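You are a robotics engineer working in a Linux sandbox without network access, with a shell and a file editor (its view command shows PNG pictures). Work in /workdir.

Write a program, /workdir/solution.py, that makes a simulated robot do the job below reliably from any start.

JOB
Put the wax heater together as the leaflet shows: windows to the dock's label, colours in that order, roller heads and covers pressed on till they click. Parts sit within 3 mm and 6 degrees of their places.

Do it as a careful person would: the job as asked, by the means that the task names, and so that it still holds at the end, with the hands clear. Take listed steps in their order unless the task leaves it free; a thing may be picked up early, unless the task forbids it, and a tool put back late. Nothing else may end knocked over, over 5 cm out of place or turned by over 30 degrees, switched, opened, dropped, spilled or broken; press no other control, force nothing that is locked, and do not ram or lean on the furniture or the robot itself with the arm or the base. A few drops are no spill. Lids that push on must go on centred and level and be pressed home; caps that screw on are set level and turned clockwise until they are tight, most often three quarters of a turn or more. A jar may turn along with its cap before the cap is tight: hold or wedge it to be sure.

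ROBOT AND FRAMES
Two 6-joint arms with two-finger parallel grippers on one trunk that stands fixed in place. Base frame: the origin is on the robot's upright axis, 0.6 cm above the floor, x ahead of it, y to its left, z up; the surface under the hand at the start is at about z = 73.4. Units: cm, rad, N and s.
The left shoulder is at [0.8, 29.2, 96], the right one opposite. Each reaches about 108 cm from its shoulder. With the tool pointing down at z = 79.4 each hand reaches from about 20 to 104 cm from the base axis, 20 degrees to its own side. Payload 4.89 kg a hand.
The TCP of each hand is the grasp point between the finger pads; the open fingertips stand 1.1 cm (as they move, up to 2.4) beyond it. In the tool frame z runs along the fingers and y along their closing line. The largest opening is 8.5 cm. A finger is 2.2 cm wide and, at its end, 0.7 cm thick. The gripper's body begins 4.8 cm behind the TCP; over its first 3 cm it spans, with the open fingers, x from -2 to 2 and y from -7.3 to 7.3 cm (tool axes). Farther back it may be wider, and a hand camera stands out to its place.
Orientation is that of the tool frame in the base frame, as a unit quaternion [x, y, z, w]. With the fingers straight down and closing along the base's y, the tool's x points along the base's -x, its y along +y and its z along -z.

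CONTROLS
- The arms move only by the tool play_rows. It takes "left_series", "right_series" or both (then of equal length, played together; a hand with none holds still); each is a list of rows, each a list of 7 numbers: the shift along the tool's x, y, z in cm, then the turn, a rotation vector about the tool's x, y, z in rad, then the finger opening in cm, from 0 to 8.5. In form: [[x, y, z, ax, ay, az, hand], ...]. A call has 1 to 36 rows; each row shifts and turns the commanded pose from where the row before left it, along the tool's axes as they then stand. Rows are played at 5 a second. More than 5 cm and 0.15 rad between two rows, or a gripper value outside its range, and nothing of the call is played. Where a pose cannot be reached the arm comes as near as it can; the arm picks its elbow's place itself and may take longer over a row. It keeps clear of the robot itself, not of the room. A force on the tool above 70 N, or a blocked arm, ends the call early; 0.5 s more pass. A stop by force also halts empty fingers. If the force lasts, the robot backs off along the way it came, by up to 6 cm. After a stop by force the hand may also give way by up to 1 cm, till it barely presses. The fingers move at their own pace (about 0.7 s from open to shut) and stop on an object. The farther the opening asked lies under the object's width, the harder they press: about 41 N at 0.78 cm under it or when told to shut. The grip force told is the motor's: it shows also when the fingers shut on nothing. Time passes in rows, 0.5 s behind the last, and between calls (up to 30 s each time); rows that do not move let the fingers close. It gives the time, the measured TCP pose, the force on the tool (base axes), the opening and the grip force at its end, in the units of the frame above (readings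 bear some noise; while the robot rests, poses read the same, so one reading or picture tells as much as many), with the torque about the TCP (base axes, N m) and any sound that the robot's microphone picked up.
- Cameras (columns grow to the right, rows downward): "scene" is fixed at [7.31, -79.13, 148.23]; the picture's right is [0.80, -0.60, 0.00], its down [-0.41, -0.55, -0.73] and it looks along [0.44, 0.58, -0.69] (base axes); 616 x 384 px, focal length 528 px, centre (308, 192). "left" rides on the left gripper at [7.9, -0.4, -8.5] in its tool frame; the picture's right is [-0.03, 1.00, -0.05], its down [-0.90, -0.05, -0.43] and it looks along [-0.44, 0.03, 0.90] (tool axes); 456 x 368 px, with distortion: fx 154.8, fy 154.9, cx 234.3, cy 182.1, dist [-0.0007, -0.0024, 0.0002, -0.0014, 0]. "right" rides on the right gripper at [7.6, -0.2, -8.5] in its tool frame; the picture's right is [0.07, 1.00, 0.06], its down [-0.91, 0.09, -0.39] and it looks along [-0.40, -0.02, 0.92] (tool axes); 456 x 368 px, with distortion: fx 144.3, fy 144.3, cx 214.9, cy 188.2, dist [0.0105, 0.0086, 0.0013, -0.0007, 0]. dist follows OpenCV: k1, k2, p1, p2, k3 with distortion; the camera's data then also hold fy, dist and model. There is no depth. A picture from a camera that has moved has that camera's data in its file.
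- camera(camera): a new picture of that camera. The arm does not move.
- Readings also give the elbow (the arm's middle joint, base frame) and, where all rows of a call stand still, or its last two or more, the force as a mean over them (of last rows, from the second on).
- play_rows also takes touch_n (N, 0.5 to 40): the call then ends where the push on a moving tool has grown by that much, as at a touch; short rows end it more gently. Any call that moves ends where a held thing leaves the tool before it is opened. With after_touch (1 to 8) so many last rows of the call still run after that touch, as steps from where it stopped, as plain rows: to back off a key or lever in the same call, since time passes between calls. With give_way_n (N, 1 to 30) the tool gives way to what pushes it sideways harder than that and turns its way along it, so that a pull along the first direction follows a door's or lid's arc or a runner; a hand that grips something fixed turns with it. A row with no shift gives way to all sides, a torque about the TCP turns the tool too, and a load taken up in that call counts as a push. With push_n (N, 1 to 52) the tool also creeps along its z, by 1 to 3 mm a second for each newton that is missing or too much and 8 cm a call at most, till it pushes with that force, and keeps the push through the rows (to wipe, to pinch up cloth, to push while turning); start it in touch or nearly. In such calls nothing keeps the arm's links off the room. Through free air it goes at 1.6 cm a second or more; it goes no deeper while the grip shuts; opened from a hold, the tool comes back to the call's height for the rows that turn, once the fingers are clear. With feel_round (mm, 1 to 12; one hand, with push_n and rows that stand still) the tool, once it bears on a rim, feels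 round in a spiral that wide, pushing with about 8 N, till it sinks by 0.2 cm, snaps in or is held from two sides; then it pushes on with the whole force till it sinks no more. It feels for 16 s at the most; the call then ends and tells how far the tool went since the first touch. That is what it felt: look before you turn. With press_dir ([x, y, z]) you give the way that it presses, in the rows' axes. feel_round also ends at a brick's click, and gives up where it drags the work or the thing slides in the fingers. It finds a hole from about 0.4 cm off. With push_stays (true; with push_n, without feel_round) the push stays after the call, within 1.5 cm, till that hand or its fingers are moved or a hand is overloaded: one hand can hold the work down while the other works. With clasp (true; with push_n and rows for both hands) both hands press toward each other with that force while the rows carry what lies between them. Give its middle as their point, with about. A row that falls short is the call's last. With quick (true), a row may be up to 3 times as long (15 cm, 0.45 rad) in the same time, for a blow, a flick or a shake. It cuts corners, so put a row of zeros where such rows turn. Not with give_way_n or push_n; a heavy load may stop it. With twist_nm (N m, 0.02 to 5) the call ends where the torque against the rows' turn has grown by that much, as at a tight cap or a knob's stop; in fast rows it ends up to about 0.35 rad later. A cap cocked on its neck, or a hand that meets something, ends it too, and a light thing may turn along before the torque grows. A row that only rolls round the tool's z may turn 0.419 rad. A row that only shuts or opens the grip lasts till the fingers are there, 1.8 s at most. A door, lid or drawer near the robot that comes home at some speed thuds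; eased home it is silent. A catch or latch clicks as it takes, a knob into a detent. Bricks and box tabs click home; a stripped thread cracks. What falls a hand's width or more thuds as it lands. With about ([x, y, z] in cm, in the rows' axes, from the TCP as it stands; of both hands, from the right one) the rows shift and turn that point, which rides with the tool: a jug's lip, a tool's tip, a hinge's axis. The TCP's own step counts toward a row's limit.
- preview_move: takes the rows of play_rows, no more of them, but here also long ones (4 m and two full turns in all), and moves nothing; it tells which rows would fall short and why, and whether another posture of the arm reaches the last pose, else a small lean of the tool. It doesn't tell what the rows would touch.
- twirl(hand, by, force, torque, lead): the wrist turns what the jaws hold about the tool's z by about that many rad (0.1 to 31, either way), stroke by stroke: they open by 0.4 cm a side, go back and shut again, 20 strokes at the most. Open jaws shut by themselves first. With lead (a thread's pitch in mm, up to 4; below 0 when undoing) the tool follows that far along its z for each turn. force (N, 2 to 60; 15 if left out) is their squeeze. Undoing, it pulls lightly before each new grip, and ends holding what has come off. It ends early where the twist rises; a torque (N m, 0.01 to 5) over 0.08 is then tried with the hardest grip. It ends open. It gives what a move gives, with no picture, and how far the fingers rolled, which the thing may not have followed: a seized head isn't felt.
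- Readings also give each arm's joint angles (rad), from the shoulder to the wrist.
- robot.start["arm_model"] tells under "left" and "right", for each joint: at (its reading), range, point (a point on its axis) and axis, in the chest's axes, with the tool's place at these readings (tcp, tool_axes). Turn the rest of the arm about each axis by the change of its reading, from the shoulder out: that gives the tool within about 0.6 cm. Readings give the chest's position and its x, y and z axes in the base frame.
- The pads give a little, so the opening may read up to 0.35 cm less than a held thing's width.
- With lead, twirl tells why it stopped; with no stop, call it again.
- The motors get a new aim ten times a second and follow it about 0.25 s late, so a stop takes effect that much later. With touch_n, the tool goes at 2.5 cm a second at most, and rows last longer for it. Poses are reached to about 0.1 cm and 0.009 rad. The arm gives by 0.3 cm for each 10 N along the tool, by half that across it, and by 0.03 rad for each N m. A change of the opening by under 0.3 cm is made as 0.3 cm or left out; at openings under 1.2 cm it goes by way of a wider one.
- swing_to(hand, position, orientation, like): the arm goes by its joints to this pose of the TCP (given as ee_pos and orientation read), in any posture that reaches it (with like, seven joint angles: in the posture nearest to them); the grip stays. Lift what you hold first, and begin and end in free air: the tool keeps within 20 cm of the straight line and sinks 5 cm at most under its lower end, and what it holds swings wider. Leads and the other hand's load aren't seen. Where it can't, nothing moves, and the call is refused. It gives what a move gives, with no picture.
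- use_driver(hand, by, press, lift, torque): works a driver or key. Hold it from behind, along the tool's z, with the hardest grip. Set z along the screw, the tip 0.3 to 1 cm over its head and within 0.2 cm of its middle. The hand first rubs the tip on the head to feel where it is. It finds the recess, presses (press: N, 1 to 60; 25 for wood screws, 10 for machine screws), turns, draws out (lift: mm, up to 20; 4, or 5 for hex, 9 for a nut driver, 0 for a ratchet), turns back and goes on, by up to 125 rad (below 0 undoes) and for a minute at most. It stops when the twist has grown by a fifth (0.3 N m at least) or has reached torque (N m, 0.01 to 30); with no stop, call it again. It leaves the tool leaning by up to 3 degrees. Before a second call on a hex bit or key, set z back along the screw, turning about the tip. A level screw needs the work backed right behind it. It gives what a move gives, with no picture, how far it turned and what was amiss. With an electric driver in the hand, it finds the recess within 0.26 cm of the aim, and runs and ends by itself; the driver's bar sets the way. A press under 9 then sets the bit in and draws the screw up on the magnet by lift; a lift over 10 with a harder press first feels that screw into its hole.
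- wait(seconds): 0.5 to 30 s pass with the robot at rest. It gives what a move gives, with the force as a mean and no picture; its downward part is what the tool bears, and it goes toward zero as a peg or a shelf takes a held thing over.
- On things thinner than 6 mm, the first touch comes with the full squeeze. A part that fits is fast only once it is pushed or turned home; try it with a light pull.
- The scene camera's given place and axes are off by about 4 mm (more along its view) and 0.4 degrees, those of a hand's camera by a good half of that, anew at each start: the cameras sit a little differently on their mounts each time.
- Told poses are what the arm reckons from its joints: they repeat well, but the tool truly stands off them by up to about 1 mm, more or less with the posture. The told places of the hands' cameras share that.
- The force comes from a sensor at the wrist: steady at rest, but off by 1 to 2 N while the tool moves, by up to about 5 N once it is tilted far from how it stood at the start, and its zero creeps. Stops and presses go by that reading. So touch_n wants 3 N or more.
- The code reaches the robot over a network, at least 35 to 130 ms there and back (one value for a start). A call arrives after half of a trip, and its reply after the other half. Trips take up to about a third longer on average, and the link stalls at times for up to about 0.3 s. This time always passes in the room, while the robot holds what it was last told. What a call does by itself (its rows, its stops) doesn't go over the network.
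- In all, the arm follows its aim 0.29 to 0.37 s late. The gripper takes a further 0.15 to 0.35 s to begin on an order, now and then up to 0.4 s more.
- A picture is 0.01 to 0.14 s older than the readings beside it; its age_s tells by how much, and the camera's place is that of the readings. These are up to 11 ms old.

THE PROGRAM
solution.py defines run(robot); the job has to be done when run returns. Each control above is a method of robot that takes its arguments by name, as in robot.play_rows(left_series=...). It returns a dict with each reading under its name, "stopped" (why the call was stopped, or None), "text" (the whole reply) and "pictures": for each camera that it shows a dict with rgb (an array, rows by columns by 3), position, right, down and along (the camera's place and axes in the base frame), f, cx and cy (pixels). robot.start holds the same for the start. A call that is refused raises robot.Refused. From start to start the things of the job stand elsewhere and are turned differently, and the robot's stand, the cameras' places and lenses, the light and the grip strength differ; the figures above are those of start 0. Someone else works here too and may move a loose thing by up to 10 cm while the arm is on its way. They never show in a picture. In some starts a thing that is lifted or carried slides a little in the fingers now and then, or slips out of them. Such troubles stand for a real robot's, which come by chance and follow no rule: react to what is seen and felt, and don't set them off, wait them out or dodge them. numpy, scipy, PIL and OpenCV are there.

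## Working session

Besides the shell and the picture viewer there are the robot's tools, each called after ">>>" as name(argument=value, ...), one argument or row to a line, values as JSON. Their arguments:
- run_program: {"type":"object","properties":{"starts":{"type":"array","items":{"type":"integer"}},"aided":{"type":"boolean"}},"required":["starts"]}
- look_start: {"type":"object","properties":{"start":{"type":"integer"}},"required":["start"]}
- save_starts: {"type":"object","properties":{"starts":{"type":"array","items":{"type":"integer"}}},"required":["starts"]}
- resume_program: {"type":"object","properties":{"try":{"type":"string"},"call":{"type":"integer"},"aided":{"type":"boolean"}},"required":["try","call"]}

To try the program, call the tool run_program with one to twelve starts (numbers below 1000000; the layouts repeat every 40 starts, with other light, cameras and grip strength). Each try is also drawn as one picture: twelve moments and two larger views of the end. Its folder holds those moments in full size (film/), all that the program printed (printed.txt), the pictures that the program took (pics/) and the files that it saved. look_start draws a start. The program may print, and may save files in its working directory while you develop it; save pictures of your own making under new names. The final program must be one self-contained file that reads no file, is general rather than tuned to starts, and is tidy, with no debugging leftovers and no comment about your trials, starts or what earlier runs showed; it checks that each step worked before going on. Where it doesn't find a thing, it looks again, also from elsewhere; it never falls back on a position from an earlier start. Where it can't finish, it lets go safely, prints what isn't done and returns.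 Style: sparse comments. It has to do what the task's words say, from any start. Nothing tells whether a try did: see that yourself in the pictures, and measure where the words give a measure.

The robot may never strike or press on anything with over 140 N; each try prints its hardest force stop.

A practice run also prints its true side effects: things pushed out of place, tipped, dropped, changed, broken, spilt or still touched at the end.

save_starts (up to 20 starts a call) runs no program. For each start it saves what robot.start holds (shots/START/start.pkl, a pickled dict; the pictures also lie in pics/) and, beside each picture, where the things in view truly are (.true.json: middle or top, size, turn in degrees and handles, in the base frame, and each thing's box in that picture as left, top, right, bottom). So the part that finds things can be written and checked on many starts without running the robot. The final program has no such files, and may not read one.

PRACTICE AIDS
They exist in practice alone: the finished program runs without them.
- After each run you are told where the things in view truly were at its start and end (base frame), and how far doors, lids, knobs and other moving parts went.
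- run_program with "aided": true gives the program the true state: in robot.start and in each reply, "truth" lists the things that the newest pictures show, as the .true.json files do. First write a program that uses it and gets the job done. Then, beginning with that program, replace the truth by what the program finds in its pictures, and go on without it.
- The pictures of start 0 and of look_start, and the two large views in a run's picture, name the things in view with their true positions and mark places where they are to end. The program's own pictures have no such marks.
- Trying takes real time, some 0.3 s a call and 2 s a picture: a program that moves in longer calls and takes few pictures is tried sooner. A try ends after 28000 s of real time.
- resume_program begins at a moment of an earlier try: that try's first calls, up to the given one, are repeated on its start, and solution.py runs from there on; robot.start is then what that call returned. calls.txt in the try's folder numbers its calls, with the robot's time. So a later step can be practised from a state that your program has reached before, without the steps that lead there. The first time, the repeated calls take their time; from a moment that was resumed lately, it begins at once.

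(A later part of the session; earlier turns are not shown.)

View /tmp/a.png

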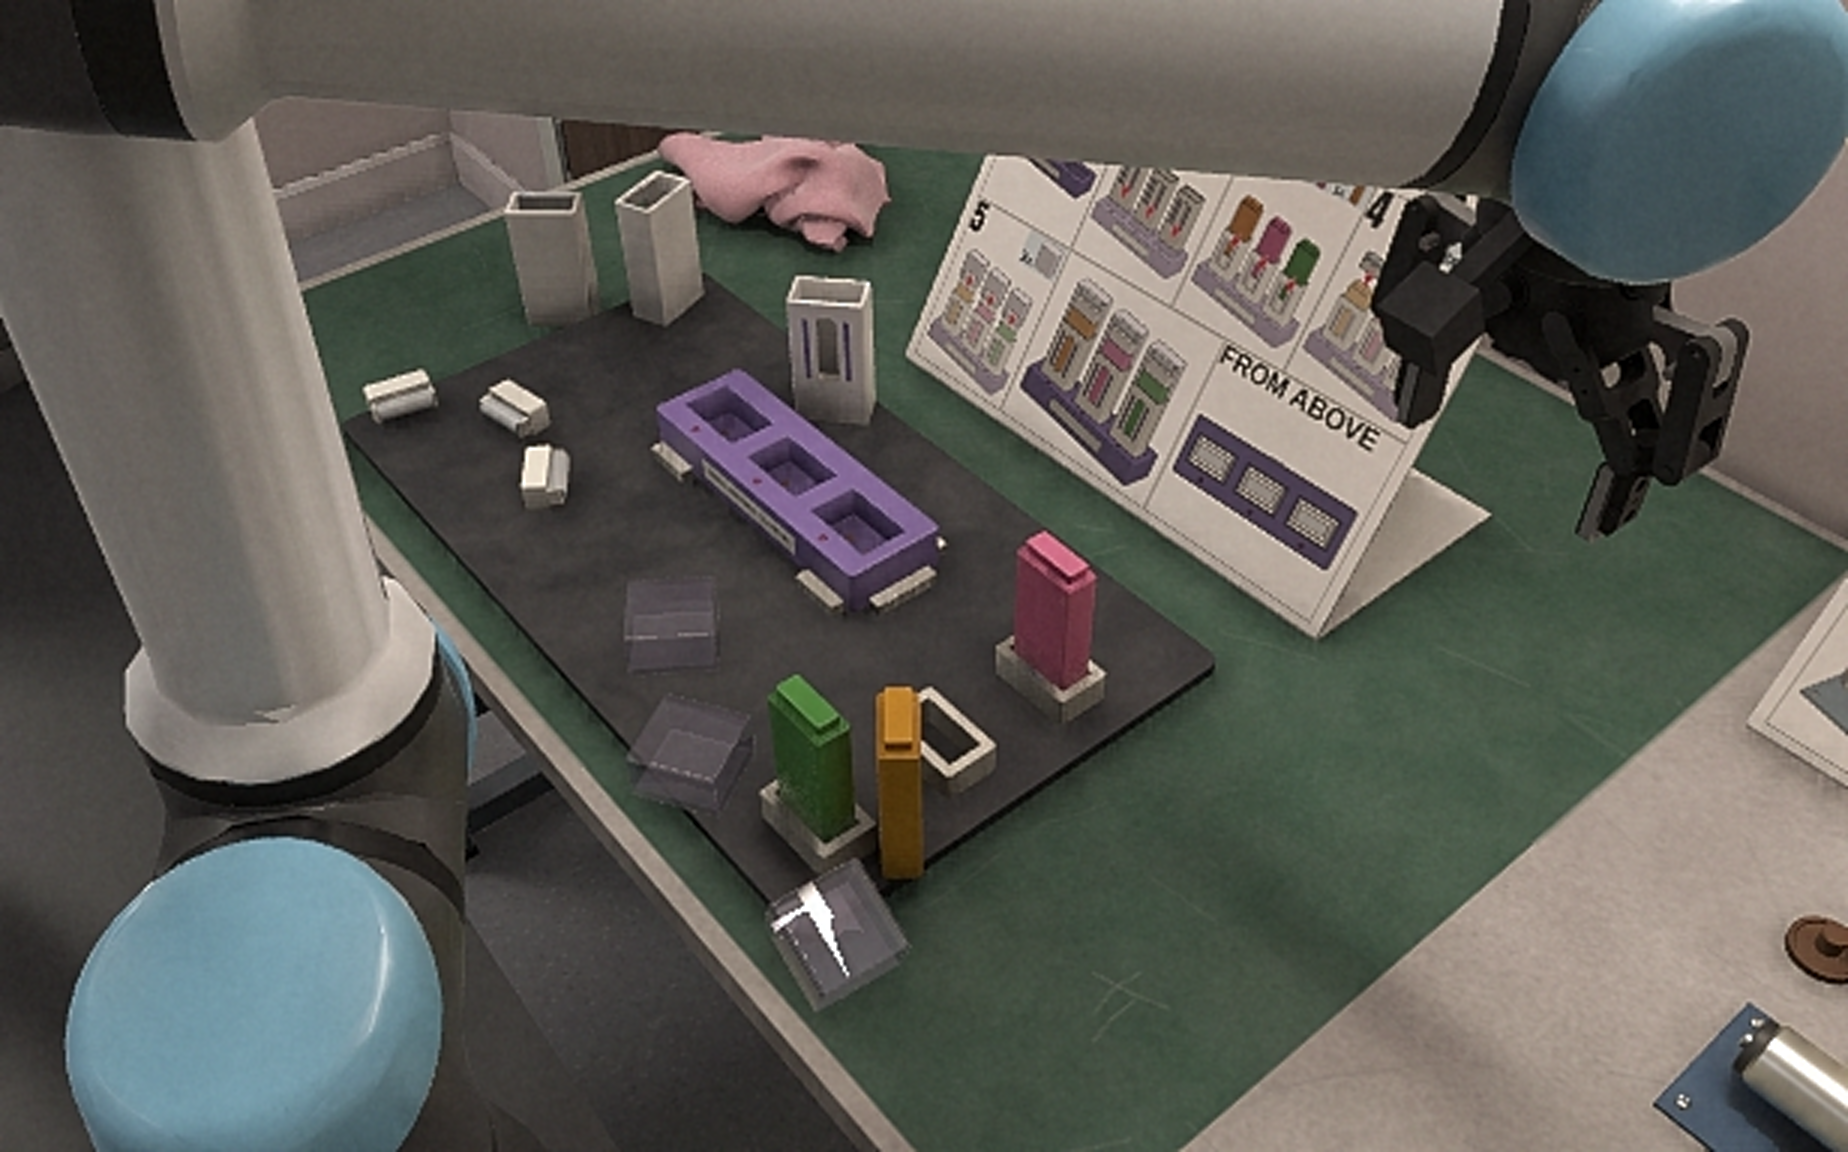

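View /tmp/b.png

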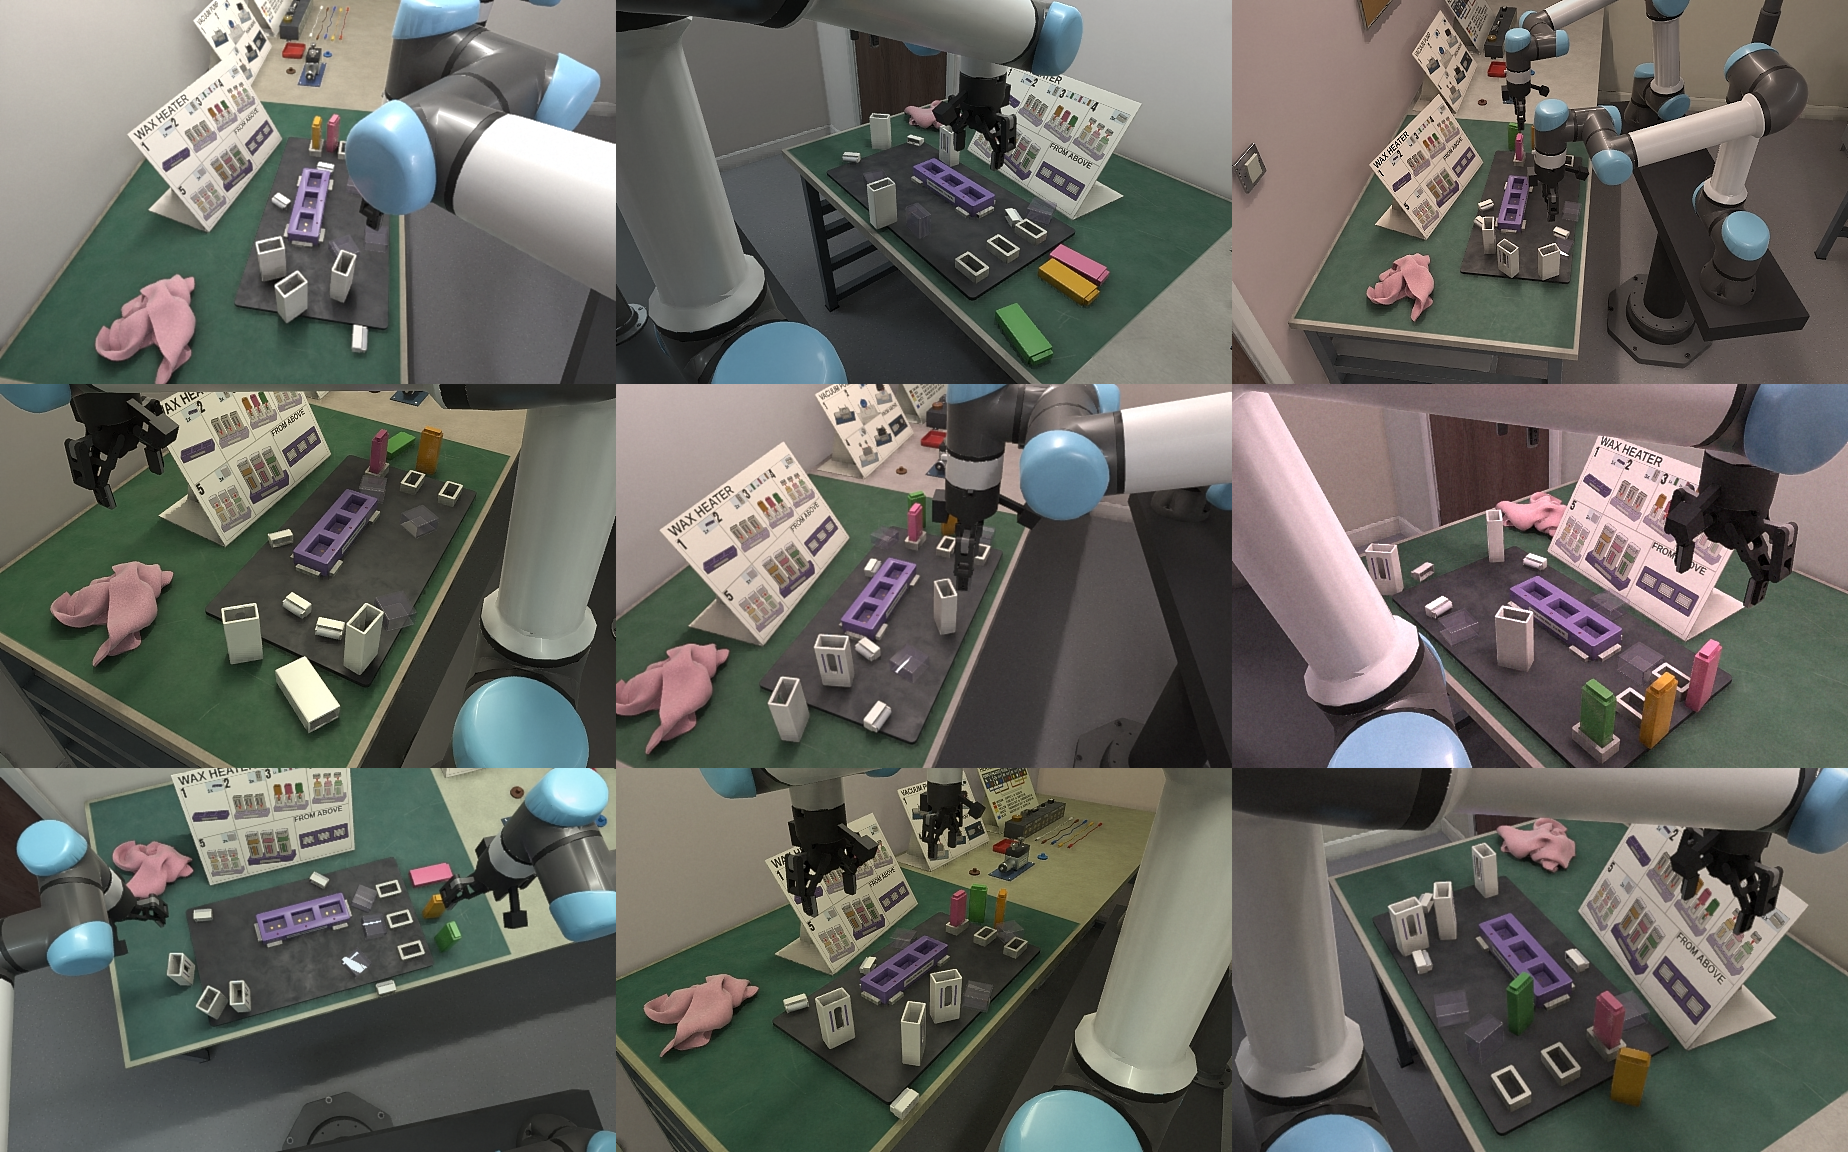

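```bash
cd /workdir; mkdir -p dev; cat > dev/stats.py <<'E'
import pickle,json,numpy as np
def things(i):
    out={}
    for c in ('scene','left','right'):
        for t in json.load(open(f'/workdir/shots/{i}/pics/000_{c}.true.json'))['things']:
            out[(t['name'],tuple(t.get('centre',[])))]=t
    return list(out.values())
if __name__=='__main__':
  for i in range(40):
    T=things(i); s=pickle.load(open(f'shots/{i}/start.pkl','rb'))
    d=[t for t in T if t['name']=='heater dock'][0]
    a=np.radians(d['yaw']+90); R=np.array([[np.cos(a),np.sin(a)],[-np.sin(a),np.cos(a)]])
    z0=d['foot_top_z'][0]
    def f(t):
        p=R@(np.array(t['centre'][:2])-d['centre'][:2]); return f"({p[0]:.0f},{p[1]:.0f}{'' if abs(t['foot_top_z'][0]-z0)<.3 else 'L'} t{t['tilt']})"
    line=f"{i} D{d['centre']} {d['yaw']+90:.0f} "
    for n,k in (('cartridge heater','H'),('wax cartridge','W'),('roller head','R'),('dust cover','C')):
        line+=k+''.join(f(t) for t in T if n in t['name'])+' '
    for t in T:
        if t['name']=='wax heater leaflet': line+='Lf'+f(t)[:-5]+f" {t['yaw']-d['yaw']:.0f})"
    print(line)
E
python3 dev/stats.py; python3 -c "
import pickle,numpy as np
for i in range(40):
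    s=pickle.load(open(f'shots/{i}/start.pkl','rb'));p=s['pictures']
    print(i,s['left_ee_pos'],s['right_ee_pos'],s['chest position'],np.round(p['scene']['position']),p['scene']['f'],p['left']['f'],p['right']['f'])
"
```

```text
0 D[50.8, -4.7, 76.4] 2 H(9,7 t0)(7,27 t0)(0,33L t0) W(-13,-28 t0)(2,-24 t0)(-16,-25 t0) R(-13,13 t90)(-11,21 t90)(-17,28 t90) C(-19,-16 t90)(-20,-32L t72)(-14,-7 t90) Lf(28,-11 1)
1 D[79.9, 4.3, 77.0] 30 H(5,21 t0)(-11,23 t0)(-1,29 t0) W(2,-24 t0)(-3,-26 t0)(-17,-33L t0) R(8,0 t90)(-16,33L t90)(-2,-15 t90) C(-18,8 t90)(-12,-10 t90)(-10,13 t90) 
2 D[65.3, -1.2, 77.9] -1 H(-21,0 t0)(10,12 t0)(1,34L t0) W(-3,-39L t90)(3,-37L t90)(-19,-41L t90) R(-13,30 t90)(3,-19 t90)(9,28 t90) C(-14,14 t90)(-16,-7 t0)(9,-21 t90) 
3 D[61.7, -1.9, 77.7] -15 H(-15,27 t0)(5,19 t0)(-3,28 t0) W(-3,-34L t0)(2,-25 t0)(5,-33L t0) R(9,2 t90)(-17,11 t90)(9,11 t90) C(-19,2 t90)(-18,18 t90)(-6,-16 t90) Lf(30,-5 -14)
4 D[47.8, -1.2, 77.9] 1 H(-13,36L t90)(-18,26 t0)(0,34L t0) W(-7,-34L t0)(2,-24 t0)(3,-40L t90) R(-11,24 t90)(-3,22 t90)(10,7 t90) C(-0,-17 t90)(-19,15 t90)(-14,-11 t90) Lf(27,-8 -4)
5 D[80.3, 6.9, 77.8] -12 H(-16,1 t0)(0,34L t0)(-2,23 t0) W(-4,-34L t0)(2,-24 t0)(6,-33L t0) R(-4,15 t90)(7,-9 t90)(-14,28 t90) C(10,-21 t90)(-14,-34L t90)(-14,15 t90) 
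6 D[52.4, -9.8, 77.0] 1 H(-14,-3 t0)(-20,33L t0)(5,29 t0) W(-8,-29 t0)(3,-29 t0)(-16,-25 t0) R(-11,34L t90)(9,19 t90)(-16,18 t90) C(-17,10 t90)(1,-19 t90)(9,-4 t90) Lf(25,2 -3)
7 D[71.3, 1.5, 77.7] 5 H(-16,27 t0)(-17,20 t0)(-6,33L t0) W(-7,-34L t0)(3,-38L t90)(-16,-34L t0) R(9,25 t90)(-23,-15L t90)(10,-8 t90) C(-15,-10 t90)(1,-17 t90)(-7,-17 t90) 
8 D[52.2, -0.3, 77.4] -6 H(-18,19 t0)(-16,7 t0)(-3,25 t0) W(-6,-34L t0)(2,-24 t0)(2,-34L t0) R(10,24 t90)(8,5 t90)(-23,28L t90) C(-11,-30 t90)(-19,-1 t90)(9,-9 t90) Lf(27,-8 10)
9 D[50.0, -4.3, 76.4] -4 H(-17,16 t0)(-9,17 t0)(5,26 t0) W(-0,-34L t0)(2,-24 t0)(-8,-13 t0) R(-10,27 t90)(-17,10 t90)(9,-5 t90) C(-15,-15 t0)(-17,-5 t90)(9,-21 t90) Lf(26,-12 -8)
0 [55.55, 7.3, 106.58] [56.93, -52.54, 106.56] [-0.0, 0.01, 95.99] [  7. -79. 148.] 527.5 154.8 144.3
1 [53.04, 18.15, 107.11] [64.91, -32.42, 102.76] [-0.0, 0.01, 96.0] [ 38.  56. 149.] 370.4 157.0 180.3
2 [58.94, 25.83, 110.61] [51.4, -22.34, 101.05] [-0.0, -0.0, 96.0] [  2. -69. 138.] 424.0 195.6 133.4
3 [55.43, 30.22, 105.46] [58.01, -16.2, 101.16] [0.0, -0.0, 96.0] [ 72. 128. 198.] 527.5 197.2 181.8
4 [61.48, 34.37, 106.26] [64.74, -15.63, 101.96] [-0.0, 0.01, 96.0] [ 11.  73. 146.] 516.2 179.7 150.4
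5 [59.97, 25.56, 103.9] [52.62, -19.38, 107.1] [0.01, -0.02, 96.01] [ 56.  81. 148.] 453.8 172.9 196.8
6 [55.53, 7.64, 107.05] [46.02, -43.1, 104.53] [-0.0, 0.02, 96.0] [ -2. -70. 137.] 527.5 192.5 176.4
7 [65.71, 35.31, 104.39] [56.03, -27.21, 111.56] [0.01, 0.0, 95.98] [ 30.   9. 180.] 413.6 175.4 168.9
8 [51.87, 21.08, 104.53] [53.11, -17.71, 100.69] [-0.01, 0.01, 95.99] [  6.  65. 136.] 416.3 208.6 176.2
9 [53.92, 15.34, 102.71] [61.25, -34.97, 102.71] [0.01, -0.01, 96.02] [  9. -69. 145.] 527.5 165.3 159.1
10 [53.26, 30.94, 111.36] [56.66, -25.08, 107.26] [0.01, -0.01, 96.01] [ 64.  78. 144.] 435.1 141.4 202.3
11 [69.95, 28.61, 100.3] [53.44, -17.16, 102.13] [0.0, -0.0, 96.01] [ 21.  75. 142.] 472.1 179.2 169.5
12 [51.44, 22.44, 107.91] [55.62, -21.68, 102.65] [-0.0, 0.03, 95.99] [ 15. -39. 160.] 452.4 196.6 171.9
13 [51.18, 39.4, 101.7] [56.05, -0.84, 106.32] [0.01, -0.0, 96.0] [ 10. -64. 148.] 527.5 222.7 183.5
14 [58.11, 19.85, 107.99] [65.13, -31.29, 103.33] [-0.01, -0.01, 96.0] [ 30.  69. 146.] 449.5 149.1 157.0
15 [53.53, 16.7, 102.49] [63.63, -37.2, 104.25] [0.0, 0.01, 95.99] [  6. -71. 138.] 454.1 163.7 175.2
16 [60.67, 20.81, 101.57] [57.27, -30.2, 104.75] [0.01, -0.01, 96.02] [ 59. -75. 141.] 458.5 175.1 163.8
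17 [55.26, 37.39, 106.72] [53.98, -15.05, 105.02] [0.0, -0.01, 95.98] [ 16.  25. 173.] 443.4 165.7 162.4
18 [55.98, 20.61, 104.92] [61.43, -25.32, 104.35] [0.02, 0.0, 96.0] [ 96. -65. 158.] 337.6 152.1 164.6
19 [64.1, 24.21, 106.42] [62.13, -18.96, 109.08] [0.0, 0.0, 95.99] [ 21. -61. 141.] 467.0 170.1 183.6
20 [58.42, 39.99, 111.62] [55.09, -10.29, 105.83] [0.01, 0.0, 96.0] [ 13.  51. 173.] 504.6 153.6 170.0
21 [63.61, 23.45, 107.19] [71.07, -30.27, 100.02] [0.01, -0.01, 96.0] [ 36.  -9. 211.] 527.5 148.1 154.0
22 [54.13, 25.17, 102.67] [58.07, -28.0, 104.11] [0.01, 0.01, 96.01] [  36. -105.  159.] 527.5 171.0 173.6
23 [62.57, 13.08, 104.31] [63.35, -47.34, 108.6] [0.02, -0.01, 96.01] [   6. -114.  160.] 527.5 170.9 185.1
24 [69.06, 36.82, 105.96] [67.6, -22.57, 100.43] [-0.0, 0.0, 95.99] [ -3.  80. 141.] 430.5 167.4 182.6
25 [55.82, 20.15, 108.38] [52.39, -19.96, 102.49] [-0.0, -0.01, 95.98] [  68. -150.  179.] 527.5 182.6 167.5
26 [64.61, 25.05, 100.47] [54.55, -29.04, 106.24] [-0.01, -0.01, 95.98] [ 20.  11. 178.] 473.1 166.7 141.3
27 [50.78, 23.76, 106.17] [54.57, -12.92, 103.01] [0.01, 0.0, 96.0] [ 68. 103. 173.] 527.5 168.4 189.4
28 [53.2, 17.62, 110.62] [61.48, -29.13, 104.2] [0.01, 0.02, 96.0] [ 20.  60. 138.] 515.6 187.0 187.7
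29 [61.07, 27.4, 109.92] [64.24, -29.93, 103.08] [0.01, 0.0, 96.0] [ 24.  67. 142.] 516.4 175.4 210.7
30 [55.63, 31.86, 100.55] [56.95, -21.81, 107.34] [0.01, 0.0, 95.99] [ 23. -80. 147.] 527.5 157.0 136.6
31 [59.11, 21.86, 110.13] [58.24, -28.91, 100.13] [0.02, 0.02, 95.99] [ 21.  71. 144.] 458.2 172.9 214.1
32 [69.99, 32.5, 100.67] [56.0, -25.35, 102.22] [0.0, 0.01, 96.0] [ 72. -67. 160.] 389.0 156.1 172.4
33 [51.87, 21.21, 110.86] [68.36, -31.06, 104.58] [-0.01, 0.01, 96.01] [  9.  21. 154.] 399.0 164.4 153.3
34 [60.5, 21.21, 100.78] [51.58, -21.86, 107.58] [0.0, 0.0, 96.02] [ 28.  -4. 176.] 468.9 151.8 172.5
35 [52.84, 18.8, 109.52] [60.89, -25.84, 106.07] [0.0, 0.01, 95.99] [ 61. -80. 150.] 425.1 174.0 167.1
36 [68.48, 26.61, 104.94] [50.63, -24.05, 106.03] [-0.01, 0.01, 95.99] [ 47.  -3. 182.] 457.0 199.1 202.6
37 [52.33, 20.08, 103.24] [68.47, -26.79, 104.22] [-0.01, 0.0, 96.0] [ 64.  64. 153.] 449.8 197.3 145.0
38 [61.59, 23.48, 104.12] [63.13, -31.34, 102.15] [-0.0, -0.0, 96.01] [ 13.  63. 141.] 527.5 168.1 161.9
39 [55.81, 4.94, 106.61] [59.44, -39.71, 110.07] [-0.01, 0.03, 96.0] [ 20.  -8. 186.] 417.8 164.0 163.2Traceback (most recent call last):
  File "/workdir/dev/stats.py", line 11, in <module>
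    d=[t for t in T if t['name']=='heater dock'][0]
      ~~~~~~~~~~~~~~~~~~~~~~~~~~~~~~~~~~~~~~~~~~^^^
IndexError: list index out of range
```

>>> look_start(
  start=4,
)

```text
clock: 0.0
left_ee_pos: [61.48, 34.37, 106.26]
left_orientation: [0.0, 1.0, 0.0, 0.001]
left_ft_force: [0.0, 0.0, 0.0]
left_wrist_torque: [0.0, 0.0, 0.0]
left_opening: 8.51
left_gripper_force: 0.0
left_joint angles: [-0.105, 0.14, 0.0, 1.627, 1.768, 1.571, -0.105]
left_elbow: [11.91, 41.89, 138.09]
right_ee_pos: [64.74, -15.63, 101.96]
right_orientation: [0.0, 1.0, 0.0, 0.0]
right_ft_force: [0.0, 0.0, 0.0]
right_wrist_torque: [0.0, 0.0, 0.0]
right_opening: 8.51
right_gripper_force: 0.1
right_joint angles: [0.213, 0.361, 0.0, 1.457, 1.819, 1.571, 0.213]
right_elbow: [20.5, -38.19, 135.8]
chest position: [-0.0, 0.01, 96.0]
chest axes: [[1.0, 0.0, 0.0], [0.0, 1.0, 0.0], [0.0, 0.0, 1.0]]
pictures: runs/003_start4/pics/000_scene.png, runs/003_start4/pics/000_right.png, runs/003_start4/pics/000_left.png
```

```bash
cd /workdir; sed -i "s/    d=\[t for t in T if t\['name'\]=='heater dock'\]\[0\]/    d=[t for t in T if t['name']=='heater dock']\n    if not d: print(i,'nodock');continue\n    d=d[0]/" dev/stats.py; python3 dev/stats.py | tail -n 30
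```

```text
10 nodock
11 D[47.7, 3.1, 76.7] -4 H(8,18 t0)(-10,34L t0)(-2,24 t0) W(-2,-39L t90)(2,-25 t0)(-17,-34L t0) R(-13,5 t90)(-19,24 t90)(-8,14 t90) C(-10,-17 t90)(-18,-12 t90)(-3,-17 t90) Lf(29,-5 -7)
12 D[53.7, 8.5, 77.1] 6 H(-18,8 t0)(-6,21 t0)(-2,34L t0) W(-10,-34L t0)(1,-32L t0)(8,-14 t0) R(-20,2 t90)(-17,33L t90)(-2,15 t90) C(-20,-31L t99)(-19,-6 t90)(-17,-17 t90) Lf(28,-3 -12)
13 D[51.5, 10.3, 77.8] 3 H(-11,33L t0)(-12,24 t0)(-3,24 t0) W(-7,-39L t90)(2,-24 t0)(-16,-12 t0) R(-1,17 t90)(8,21 t90)(7,29 t90) C(8,-14 t90)(-17,4 t90)(8,7 t90) Lf(28,-3 -10)
14 D[47.7, -1.3, 76.4] -5 H(-12,16 t0)(-19,26 t0)(0,29 t0) W(-2,-30 t0)(2,-25 t0)(-19,-10 t0) R(7,2 t90)(-1,23 t90)(-11,33L t90) C(-17,-33L t80)(-19,1 t90)(-17,-16 t90) Lf(27,-11 -12)
15 D[52.5, -0.9, 77.9] 7 H(-19,4 t0)(-8,32L t0)(6,27 t0) W(-1,-34L t0)(2,-25 t0)(6,-18 t0) R(-9,19 t90)(-17,-16 t90)(-14,25 t90) C(-17,-34L t90)(-20,-9 t90)(11,-5 t90) Lf(28,-6 2)
16 D[80.0, -1.3, 76.5] 5 H(-1,23 t0)(9,21 t0)(5,33L t0) W(-7,-33L t0)(-10,-19 t0)(2,-24 t0) R(-20,6 t90)(8,9 t90)(-16,15 t90) C(8,-4 t90)(-19,-7 t90)(12,-14 t90) 
17 D[51.7, 0.5, 78.0] -5 H(1,34L t0)(-10,25 t0)(-3,27 t0) W(-12,-29 t0)(8,-13 t0)(2,-25 t0) R(9,0 t90)(-4,-18 t90)(8,21 t90) C(-18,-2 t90)(-11,16 t90)(-18,10 t90) Lf(27,-5 8)
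18 D[69.9, 0.1, 77.6] 33 H(-3,34L t0)(-11,25 t0)(-3,26 t0) W(-11,-41L t90)(2,-24 t0)(5,-39L t90) R(-17,25 t90)(-18,1 t90)(10,21 t90) C(8,-14 t90)(-17,-7 t90)(-15,-15 t90) Lf(29,0 11)
19 D[70.5, 5.6, 77.7] -13 H(-19,-3 t0)(-20,15 t0)(2,27 t0) W(-3,-32L t0)(11,-9 t0)(-3,-22 t0) R(9,25 t90)(-24,29L t0)(-14,34L t90) C(-21,-21 t90)(-16,-33L t97)(7,-15 t90) 
20 D[47.4, -0.7, 77.8] 5 H(5,23 t0)(2,33L t0) W(-10,-34L t0)(2,-39L t90)(-9,-10 t0) R(-10,20 t90)(-15,5 t90)(10,7 t90) C(-20,-18 t90)(-2,19 t90)(10,-10 t90) Lf(26,-3 -2)
21 D[80.4, 1.2, 76.4] 4 H(-16,21 t0)(-10,27 t0)(6,26 t0) W(-8,-39L t90)(-2,-22 t0)(-20,-41L t90) R(-18,2 t90)(-20,11 t90)(-3,20 t90) C(-15,-15 t90)(-12,13 t90)(5,-16 t90) 
22 D[71.1, -3.4, 76.3] -4 H(11,26 t0)(-5,17 t0)(6,22 t0) W(-3,-27 t0)(3,-32L t0)(8,-3 t0) R(-19,30 t90)(-13,25 t90)(9,14 t90) C(-6,-16 t90)(-14,-4 t90)(4,-17 t90) 
23 D[52.1, -9.0, 76.7] 0 H(5,19 t0)(-14,6 t0)(2,40L t90) W(1,-37L t90)(2,-24 t0)(-16,-37L t90) R(-19,4 t90)(-6,-19 t90)(-11,33L t90) C(-10,-12 t90)(-17,-4 t90)(9,-28 t90) Lf(29,-7 -3)
24 D[45.5, 6.6, 76.0] -2 H(-21,17 t0)(-17,40L t90)(-0,33L t0) W(-1,-38L t90)(7,-23 t0) R(8,28 t90)(-14,24 t90)(10,17 t90) C(8,-10 t90)(8,3 t90) Lf(28,-6 -1)
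25 D[71.0, 0.5, 77.0] 31 H(11,14 t0)(-8,32L t0)(2,28 t0) W(-6,-39L t90)(0,-18 t0)(2,-25 t0) R(-12,-12 t90)(-17,32L t90)(9,7 t90) C(-20,2 t90)(-17,22 t90)(9,-5 t90) 
26 D[63.1, -1.8, 76.3] -9 H(-10,38L t90)(6,26 t0)(-7,33L t0) W(-7,-24 t0)(-3,-23 t0)(10,-30 t0) R(-9,15 t90)(-16,4 t90)(-8,21 t90) C(-21,-29 t90)(3,-32L t85)(-17,-4 t90) 
27 D[59.6, 2.6, 77.8] -11 H(8,16 t0)(-4,38L t90)(3,25 t0) W(-0,-38L t90)(9,-25 t0)(2,-25 t0) R(-5,17 t90)(9,-12 t90)(-16,10 t90) C(-17,-35L t90)(-14,2 t90)(-15,17 t90) Lf(29,-7 -15)
28 D[58.2, -3.6, 76.6] 4 H(-10,25 t0)(-3,17 t0)(-3,25 t0) W(0,-33L t0)(-8,-13 t0)(2,-24 t0) R(-18,-17 t90)(8,15 t90)(9,27 t90) C(10,-25 t90)(-18,3 t90)(11,-14 t90) Lf(29,-9 -3)
29 D[61.4, 0.9, 77.6] -13 H(5,22 t0)(10,3 t0)(-4,26 t0) W(-1,-33L t0)(-2,-25 t0)(8,-26 t0) R(-21,16 t90)(-14,6 t90)(9,16 t90) C(-16,-5 t90)(0,-17 t90)(-13,-15 t90) Lf(29,-3 -4)
30 D[59.7, 0.6, 76.8] 15 H(10,10 t0)(-20,19 t0)(-7,38L t90) W(-7,-34L t0)(7,-39L t90)(-20,-7 t0) R(10,26 t90)(-7,-12 t90)(7,19 t90) C(10,-14 t90)(-14,3 t90)(-1,-16 t90) Lf(27,-3 3)
31 D[53.8, 4.2, 76.6] 6 H(-13,29 t0)(-10,23 t0)(1,28 t0) W(-3,-34L t0)(2,-25 t0)(-21,-32L t0) R(7,4 t90)(-18,-1 t90)(8,11 t90) C(-13,-32L t76)(8,-25 t90)(-18,-15 t90) Lf(28,-11 -2)
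32 D[81.6, 3.7, 76.5] 9 H(-20,25 t0)(9,19 t0)(6,27 t0) W(2,-24 t0)(-12,-29 t0)(-13,-38L t90) R(-9,-9 t90)(-15,2 t90)(-4,17 t90) C(10,-9 t90)(-12,-18 t90)(2,-16 t90) 
33 D[68.6, -5.1, 77.4] 31 H(-9,33L t0)(-20,1 t0)(4,26 t0) W(-2,-33L t0)(2,-25 t0)(-13,-37L t90) R(10,30 t90)(-18,28 t90)(11,-11 t90) C(-14,9 t90)(2,-18 t90)(9,2 t90) 
34 D[62.7, 0.1, 77.2] -8 H(-14,25 t0)(-13,9 t0)(-7,34L t0) W(-7,-24 t0)(2,-25 t0)(6,-33L t0) R(8,26 t90)(11,7 t90)(10,18 t90) C(-18,1 t90)(8,-18 t90)(-8,-16 t90) Lf(27,-5 -6)
35 D[77.7, -3.2, 76.5] 14 H(-19,23 t0)(-8,28 t0)(3,34L t0) W(-12,-40L t90)(8,-14 t0)(2,-24 t0) R(9,7 t90)(-15,-6 t90)(10,24 t90) C(2,-34L t90)(-10,15 t90)(-0,-17 t90) 
36 D[72.0, 9.4, 76.6] -12 H(-10,11 t0)(6,16 t0)(-0,23 t0) W(-12,-20 t0)(-3,-39L t90)(-7,-25 t0) R(-18,-0 t90)(-21,8 t90)(-8,32L t71) C(-15,-8 t90)(8,-18 t90)(10,3 t90) 
37 D[78.6, -4.8, 76.6] -14 H(-12,29 t0)(8,13 t0)(-1,29 t0) W(-6,-33L t0)(2,-24 t0)(10,-17 t0) R(-1,17 t90)(-14,-1 t90)(-19,-12 t90) C(-9,-14 t90)(-15,7 t90)(8,-5 t90) Lf(28,-2 -12)
38 D[52.4, -0.9, 76.1] -10 H(-9,27 t0)(10,26 t0)(2,26 t0) W(-7,-24 t0)(2,-33L t0)(-7,-18 t0) R(-14,9 t90)(11,8 t90)(-6,16 t90) C(-20,-3 t90)(-12,-33L t97)(9,-11 t90) Lf(27,1 4)
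39 D[50.4, -9.7, 77.6] -2 H(-10,21 t0)(-17,37L t90)(6,29 t0) W(-3,-33L t0)(-13,-16 t0)(2,-25 t0) R(-13,-8 t90)(-11,12 t90)(11,6 t90) C(-18,5 t90)(-20,-7 t90)(5,-34L t90) Lf(28,-8 2)
```

View /workdir/runs/003_start4/pics/000_scene.png

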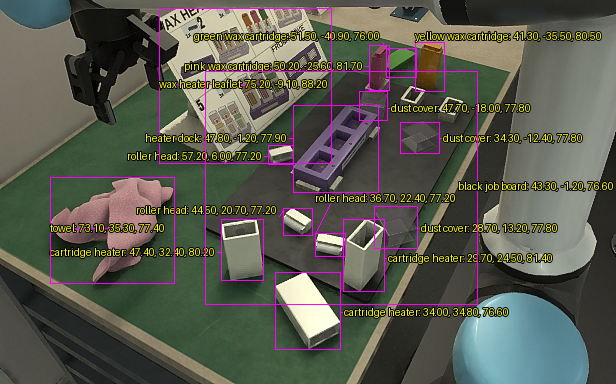

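```bash
cd /workdir; cat > dev/mini.py <<'E'
import numpy as np, pickle, time
from scipy.spatial.transform import Rotation as Rot
def unit(v):
    v=np.asarray(v,float); return v/np.linalg.norm(v)
def Rz(a): return Rot.from_rotvec([0,0,a]).as_matrix()
def Ry(a): return Rot.from_rotvec([0,a,0]).as_matrix()
def Rx(a): return Rot.from_rotvec([a,0,0]).as_matrix()
DOWN=np.diag([-1.,1,-1])
class Bot:
    def __init__(s,robot):
        s.r=robot; s.last=robot.start; s.open={h:min(8.5,robot.start[h+'_opening']) for h in('left','right')}; s.log=[]
    def pose(s,h): return np.array(s.last[h+'_ee_pos'],float),Rot.from_quat(s.last[h+'_orientation']).as_matrix()
    def rows(s,h,p,R,op=None,step=4.,turn=.14):
        p0,R0=s.pose(h); op=s.open[h] if op is None else op
        rv=Rot.from_matrix(R0.T@R).as_rotvec(); d=np.asarray(p)-p0
        n=max(1,int(np.ceil(max(np.linalg.norm(d)/step,np.linalg.norm(rv)/turn))))
        out=[];Rc=R0
        for i in range(n):
            out.append([*map(float,Rc.T@d/n),*map(float,rv/n),float(op)]); Rc=Rc@Rot.from_rotvec(rv/n).as_matrix()
        s.open[h]=op
        return out
    def play(s,h,rows,**k):
        for i in range(0,len(rows),36):
            s.last=s.r.play_rows(**{h+'_series':rows[i:i+36]},**k)
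            if s.last['stopped']: print('STOP',s.last['stopped']); break
        return s.last
    def move(s,h,p,R,op=None,step=4.,**k):
        r=s.play(h,s.rows(h,p,R,op,step),**k)
        q,Q=s.pose(h)
        print('move',h,np.round(p,2),'err',np.round(q-p,2),np.round(Rot.from_matrix(R.T@Q).magnitude(),3),'F',r[h+'_ft_force'],'op',r[h+'_opening'],'t',r['clock'])
        return r
    def pic(s,c,tag=''):
        r=s.r.camera(camera=c); s.log.append((tag,c,{k:v for k,v in r.items()})); return r
    def save(s,n='log.pkl'): pickle.dump(s.log,open(n,'wb'))
E
cat > dev/ex1.py <<'E'
def run(robot):
    b=Bot(robot); T=robot.start['truth']
    print(type(T), T)
    t0=time.time()
    r=b.move('left',[55,10,110],DOWN)
    print(r['text'], r.keys(), r['pictures'].keys(), time.time()-t0)
    b.move('right',[60,-30,112],DOWN)
    b.move('left',[45,30,110],DOWN)
    R=Ry(-np.radians(35))@DOWN
    for y in (-25,-15,-5):
        b.move('right',[68,y,98],R); r=b.pic('right','leaf')
    print(r['text'],r.keys(),time.time()-t0)
    for y in (-5,-15,-25):
        b.move('right',[66,y,91],R); r=b.pic('right','leaf')
    b.move('right',[55,-20,100],DOWN); b.pic('right')
    b.move('right',[35,-20,100],DOWN); b.pic('right')
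    R=Ry(np.radians(24))@DOWN
    b.move('right',[40,-20,95],R); b.pic('right')
    b.move('right',[40,-10,84],R); b.pic('right')
    b.move('right',[40,6,84],R); b.pic('right')
    b.move('right',[37,6,81],DOWN); b.pic('right')
    b.move('right',[45,-8,84],DOWN); b.pic('right')
    b.pic('scene')
    b.move('right',[45,-30,105],DOWN)
    b.save(); print(time.time()-t0)
E
cat dev/mini.py dev/ex1.py > solution.py
```

```text
(no output)
```

>>> run_program(
  starts=[0],
  aided=true,
)

```text
start 0: the program ran to its end; ended at 31 s after 31 calls; force stops 0; side effects: none; picture: runs/004_start0/film.png
truly, at the start (base frame, cm): cartridge heater middle [59.4, 2.5, 79.9], turned -46.0 degrees; yellow wax cartridge middle [39.0, -33.5, 80.2], turned 54.0 degrees; cartridge heater middle [56.6, 22.7, 79.9], turned -156.0 degrees; pink wax cartridge middle [53.8, -29.1, 80.2], turned 91.0 degrees; cartridge heater middle [49.8, 28.5, 78.7], turned 141.0 degrees; green wax cartridge middle [35.8, -29.8, 80.2], turned -88.0 degrees; roller head middle [37.7, 7.4, 75.8], turned 58.0 degrees; dust cover middle [32.3, -21.7, 76.3], turned 34.0 degrees; roller head middle [39.3, 15.9, 75.8], turned -78.0 degrees; dust cover middle [32.1, -37.0, 75.9], turned 177.0 degrees; roller head middle [33.2, 22.4, 75.8], turned -8.0 degrees; dust cover middle [36.9, -11.7, 76.3], turned 58.0 degrees; heater dock middle [50.8, -4.7, 76.4], turned -88.0 degrees; black job board middle [46.3, -4.9, 75.1], turned -88.0 degrees; pump head middle [64.9, -82.0, 80.2], turned -88.0 degrees; wax heater leaflet middle [79.1, -14.7, 86.7], turned -87.0 degrees
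truly, at the end (base frame, cm): cartridge heater middle [59.4, 2.5, 79.9], turned -46.0 degrees; yellow wax cartridge middle [39.0, -33.5, 80.2], turned 54.0 degrees; cartridge heater middle [56.6, 22.7, 79.9], turned -156.0 degrees; pink wax cartridge middle [53.8, -29.1, 80.2], turned 91.0 degrees; cartridge heater middle [49.8, 28.5, 78.7], turned 141.0 degrees; green wax cartridge middle [35.8, -29.8, 80.2], turned -88.0 degrees; roller head middle [37.7, 7.4, 75.8], turned 58.0 degrees; dust cover middle [32.3, -21.7, 76.3], turned 34.0 degrees; roller head middle [39.3, 15.9, 75.8], turned -78.0 degrees; dust cover middle [32.1, -37.0, 75.9], turned 177.0 degrees; roller head middle [33.2, 22.4, 75.8], turned -8.0 degrees; dust cover middle [36.9, -11.7, 76.3], turned 58.0 degrees; heater dock middle [50.8, -4.7, 76.4], turned -88.0 degrees; black job board middle [46.3, -4.9, 75.1], turned -88.0 degrees; wax heater leaflet middle [79.1, -14.7, 86.7], turned -87.0 degrees
 0.346]
left_elbow: [13.2, 38.7, 137.8]
right_ee_pos: [56.92, -52.54, 106.57]
right_orientation: [0.0, 1.0, 0.0, -0.001]
right_ft_force: [0.0, 0.1, 0.1]
right_wrist_torque: [-0.01, 0.0, 0.0]
right_opening: 8.53
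right_gripper_force: 0.0
right_joint angles: [-0.464, 0.044, 0.0, 1.724, 1.768, 1.573, -0.464]
right_elbow: [7.91, -42.19, 138.5]
left joints allow a turn about the tool's z of: [3.316, -2.618]
chest position: [-0.01, 0.01, 95.99]
chest axes: [[1.0, 0.0, 0.0001], [0.0, 1.0, 0.0], [-0.0001, 0.0, 1.0]] dict_keys(['stopped', 'text', 'clock', 'left_ee_pos', 'left_orientation', 'left_ft_force', 'left_wrist_torque', 'left_opening', 'left_gripper_force', 'left_joint angles', 'left_elbow', 'right_ee_pos', 'right_orientation', 'right_ft_force', 'right_wrist_torque', 'right_opening', 'right_gripper_force', 'right_joint angles', 'right_elbow', "left joints allow a turn about the tool's z of", 'chest position', 'chest axes', 'truth', 'pictures']) dict_keys([]) 0.7046570777893066
move right [ 60 -30 112] err [-0.04  0.09 -0.01] 0.004 F [0.5, -0.8, -0.4] op 8.53 t 3.2
move left [ 45  30 110] err [-0.01 -0.03  0.  ] 0.004 F [0.0, 0.0, 0.2] op 8.53 t 5.3
move right [ 68 -25  98] err [ 0.02 -0.07  0.05] 0.003 F [-0.5, -0.2, -0.9] op 8.53 t 7.1
move right [ 68 -15  98] err [ 0.01  0.04 -0.02] 0.004 F [-0.3, -0.2, -1.9] op 8.53 t 8.7
move right [68 -5 98] err [-0.05  0.07  0.1 ] 0.005 F [-0.7, -0.5, -2.1] op 8.53 t 10.3
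taken dict_keys(['stopped', 'text', 'taken', 'truth', 'pictures']) 6.793118000030518
move right [66 -5 91] err [ 0.06 -0.02  0.02] 0.008 F [-0.6, 0.2, -2.0] op 8.53 t 11.7
move right [ 66 -15  91] err [-0.06 -0.06 -0.04] 0.004 F [-0.5, 0.3, -1.7] op 8.53 t 13.4
move right [ 66 -25  91] err [-0.06  0.04  0.04] 0.003 F [-0.8, 0.5, -2.4] op 8.53 t 15.0
move right [ 55 -20 100] err [-0.02 -0.01 -0.04] 0.009 F [0.7, -0.1, -0.1] op 8.53 t 17.1
move right [ 35 -20 100] err [-0.03 -0.02  0.11] 0.003 F [0.4, 0.0, 0.5] op 8.53 t 19.1
move right [ 40 -20  95] err [ 0.02 -0.02 -0.12] 0.006 F [-0.5, 0.2, 0.5] op 8.53 t 21.1
move right [ 40 -10  84] err [-0.05  0.01 -0.01] 0.005 F [0.2, 0.3, 0.7] op 8.53 t 22.9
move right [40  6 84] err [ 0.06 -0.01 -0.03] 0.012 F [1.1, 0.0, 0.5] op 8.53 t 24.6
move right [37  6 81] err [ 0.02  0.04 -0.05] 0.01 F [0.4, 0.1, 0.7] op 8.53 t 26.2
move right [45 -8 84] err [ 0.01 -0.01  0.03] 0.003 F [-0.1, 0.3, 0.3] op 8.53 t 28.2
move right [ 45 -30 105] err [ 0.    0.06 -0.01] 0.003 F [0.2, 0.2, 0.1] op 8.53 t 30.9
20.25277876853943
```

```bash
cd /workdir; ls -R runs/004_start0; head -c 3000 runs/004_start0/printed.txt; cat runs/004_start0/calls.txt | cut -c1-200 | head; cat > dev/mont.py <<'E'
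import sys,cv2,numpy as np
def mont(ims,cols,scale,out='/tmp/a.png',interp=cv2.INTER_CUBIC):
    ims=[cv2.resize(i,None,fx=scale,fy=scale,interpolation=interp) for i in ims]
    h=max(i.shape[0] for i in ims);w=max(i.shape[1] for i in ims)
    rows=(len(ims)+cols-1)//cols; M=np.zeros((rows*h,cols*w,3),np.uint8)
    for k,i in enumerate(ims):
        if i.ndim==2: i=np.dstack([i]*3)
        M[k//cols*h:k//cols*h+i.shape[0],k%cols*w:k%cols*w+i.shape[1]]=i
    cv2.imwrite(out,M)
if __name__=='__main__':
    mont([cv2.imread(f) for f in sys.argv[4:]],int(sys.argv[2]),float(sys.argv[3]),sys.argv[1])
E
F=(runs/004_start0/pics/*_right.png); echo ${F[@]}; python3 dev/mont.py /tmp/a.png 2 2 ${F[@]:2:4};  python3 dev/mont.py /tmp/b.png 2 2 ${F[@]:7:4}; python3 dev/mont.py /tmp/c.png 2 2 ${F[@]:11:4}
```

```text
runs/004_start0:
calls.txt
film
film.png
log.pkl
pics
printed.txt
solution.py

runs/004_start0/film:
00_0s.png
01_5s.png
02_5s.png
03_10s.png
04_17s.png
05_17s.png
06_23s.png
07_23s.png
08_28s.png
09_28s.png
10_28s.png
11_31s.png

runs/004_start0/pics:
000_left.json
000_left.png
000_right.json
000_right.png
000_scene.json
000_scene.png
006_right.json
006_right.png
008_right.json
008_right.png
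011_right.json
011_right.png
013_right.json
013_right.png
015_right.json
015_right.png
017_right.json
017_right.png
020_right.json
020_right.png
022_right.json
022_right.png
024_right.json
024_right.png
027_right.json
027_right.png
029_right.json
029_right.png
031_right.json
031_right.png
034_right.json
034_right.png
035_scene.json
035_scene.png
<class 'list'> [{'name': 'cartridge heater', 'centre': [59.4, 2.5, 79.9], 'size': [5.6, 3.4, 10.6], 'yaw': -46.0, 'tilt': 0, 'foot_top_z': [74.6, 85.2]}, {'name': 'yellow wax cartridge', 'centre': [39.0, -33.5, 80.2], 'size': [4.7, 2.3, 11.2], 'yaw': 54.0, 'tilt': 0, 'foot_top_z': [74.6, 85.8]}, {'name': 'cartridge heater', 'centre': [56.6, 22.7, 79.9], 'size': [5.6, 3.4, 10.6], 'yaw': -156.0, 'tilt': 0, 'foot_top_z': [74.6, 85.2]}, {'name': 'pink wax cartridge', 'centre': [53.8, -29.1, 80.2], 'size': [4.7, 2.3, 11.2], 'yaw': 91.0, 'tilt': 0, 'foot_top_z': [74.6, 85.8]}, {'name': 'cartridge heater', 'centre': [49.8, 28.5, 78.7], 'size': [5.6, 3.4, 10.6], 'yaw': 141.0, 'tilt': 0, 'foot_top_z': [73.4, 84.0]}, {'name': 'green wax cartridge', 'centre': [35.8, -29.8, 80.2], 'size': [4.7, 2.3, 11.2], 'yaw': -88.0, 'tilt': 0, 'foot_top_z': [74.6, 85.8]}, {'name': 'roller head', 'centre': [37.7, 7.4, 75.8], 'size': [4.7, 2.3, 2.9], 'yaw': 58.0, 'tilt': 90, 'foot_top_z': [74.6, 76.9]}, {'name': 'dust cover', 'centre': [32.3, -21.7, 76.3], 'size': [5.6, 3.4, 5.6], 'yaw': 34.0, 'tilt': 90, 'foot_top_z': [74.6, 78.0]}, {'name': 'roller head', 'centre': [39.3, 15.9, 75.8], 'size': [4.7, 2.3, 2.9], 'yaw': -78.0, 'tilt': 90, 'foot_top_z': [74.6, 76.9]}, {'name': 'dust cover', 'centre': [32.1, -37.0, 75.9], 'size': [5.6, 3.4, 5.6], 'yaw': 177.0, 'tilt': 72, 'foot_top_z': [73.4, 78.4]}, {'name': 'roller head', 'centre': [33.2, 22.4, 75.8], 'size':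 [4.7, 2.3, 2.9], 'yaw': -8.0, 'tilt': 90, 'foot_top_z': [74.6, 76.9]}, {'name': 'dust cover', 'centre': [36.9, -11.7, 76.3], 'size': [5.6, 3.4, 5.6], 'yaw': 58.0, 'tilt': 90, 'foot_top_z': [74.6, 78.0]}, {'name': 'heater dock', 'centre': [50.8, -4.7, 76.4], 'size': [23.6, 7.6, 3.6], 'yaw': -88.0, 'tilt': 0, 'foot_top_z': [74.6, 78.2]}, {'name': 'black job board', 'centre': [46.3, -4.9, 75.1], 'size': [60.0, 33.0, 3.4], 'yaw': -88.0, 'tilt': 0, 'foot_top_z': [73.4, 76.8]}, {'name': 'pump head', 'centre': [64.9, -82.0, 80.2], 'size': [10.6, 5.2, 2.4], 'yaw': -88.0, 'tilt': 0, 'foot_top_z': [79.0, 81.4]}, {'name': 'wax heater leaflet', 'centre': [79.1, -14.7, 86.7], 'size': [42.0, 19.3, 26.5], 'yaw': -87.0, 'tilt': 0, 'foot_top_z': [73.4, 99.9]}]
move left [ 55  10 110] err [ 0.    0.05 -0.07] 0.002 F [-0.5, -0.7, -0.2] op 8.53 t 1.2
clock: 1.2
left_ee_pos: [55.0, 10.05, 109.93]
left_orientation: [0.0, 1.0, -0.001, 0.0]
left_ft_force: [-0.5, -0.7, -0.2]
left_wrist_torque: [0.08, -0.07, 0.01]
left_opening: 8.53
left_gripper_force: 0.0
left_joint angles: [0.346, 0.187, 0.0, 1.477, 1.663, 1.569, 0.346]
left_elbow: [13.2, 38.7, 137.8]
right_ee_pos: [56.92, -52.54, 106.57]
right_orientation: [0.0, 1.0, 0.0, -0.001]
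right_ft_force: [0.0, 0.1, 0.1]
right_wrist_torque: [-0.01, 0.0, 0.0]
right_opening: 8.53
right_gripper_force: 0.0
right_joint angles: [-0.464, 0.044, 0.0, 1.724, 1.768, 1.573, -0.464]
right_elbow: [7.91, -42.19, 138.5]
left joints allow a turn about the tool's z of: [3.316, -2.618]
chest position: [-0.01, 0.01, 95.91 1.2 s play_rows
2 3.2 s play_rows
3 5.3 s play_rows
4 7.1 s play_rows
5 7.2 s camera
6 8.7 s play_rows
7 8.8 s camera
8 10.3 s play_rows
9 10.4 s camera
10 11.7 s play_rows
runs/004_start0/pics/000_right.png runs/004_start0/pics/006_right.png runs/004_start0/pics/008_right.png runs/004_start0/pics/011_right.png runs/004_start0/pics/013_right.png runs/004_start0/pics/015_right.png runs/004_start0/pics/017_right.png runs/004_start0/pics/020_right.png runs/004_start0/pics/022_right.png runs/004_start0/pics/024_right.png runs/004_start0/pics/027_right.png runs/004_start0/pics/029_right.png runs/004_start0/pics/031_right.png runs/004_start0/pics/034_right.png
```

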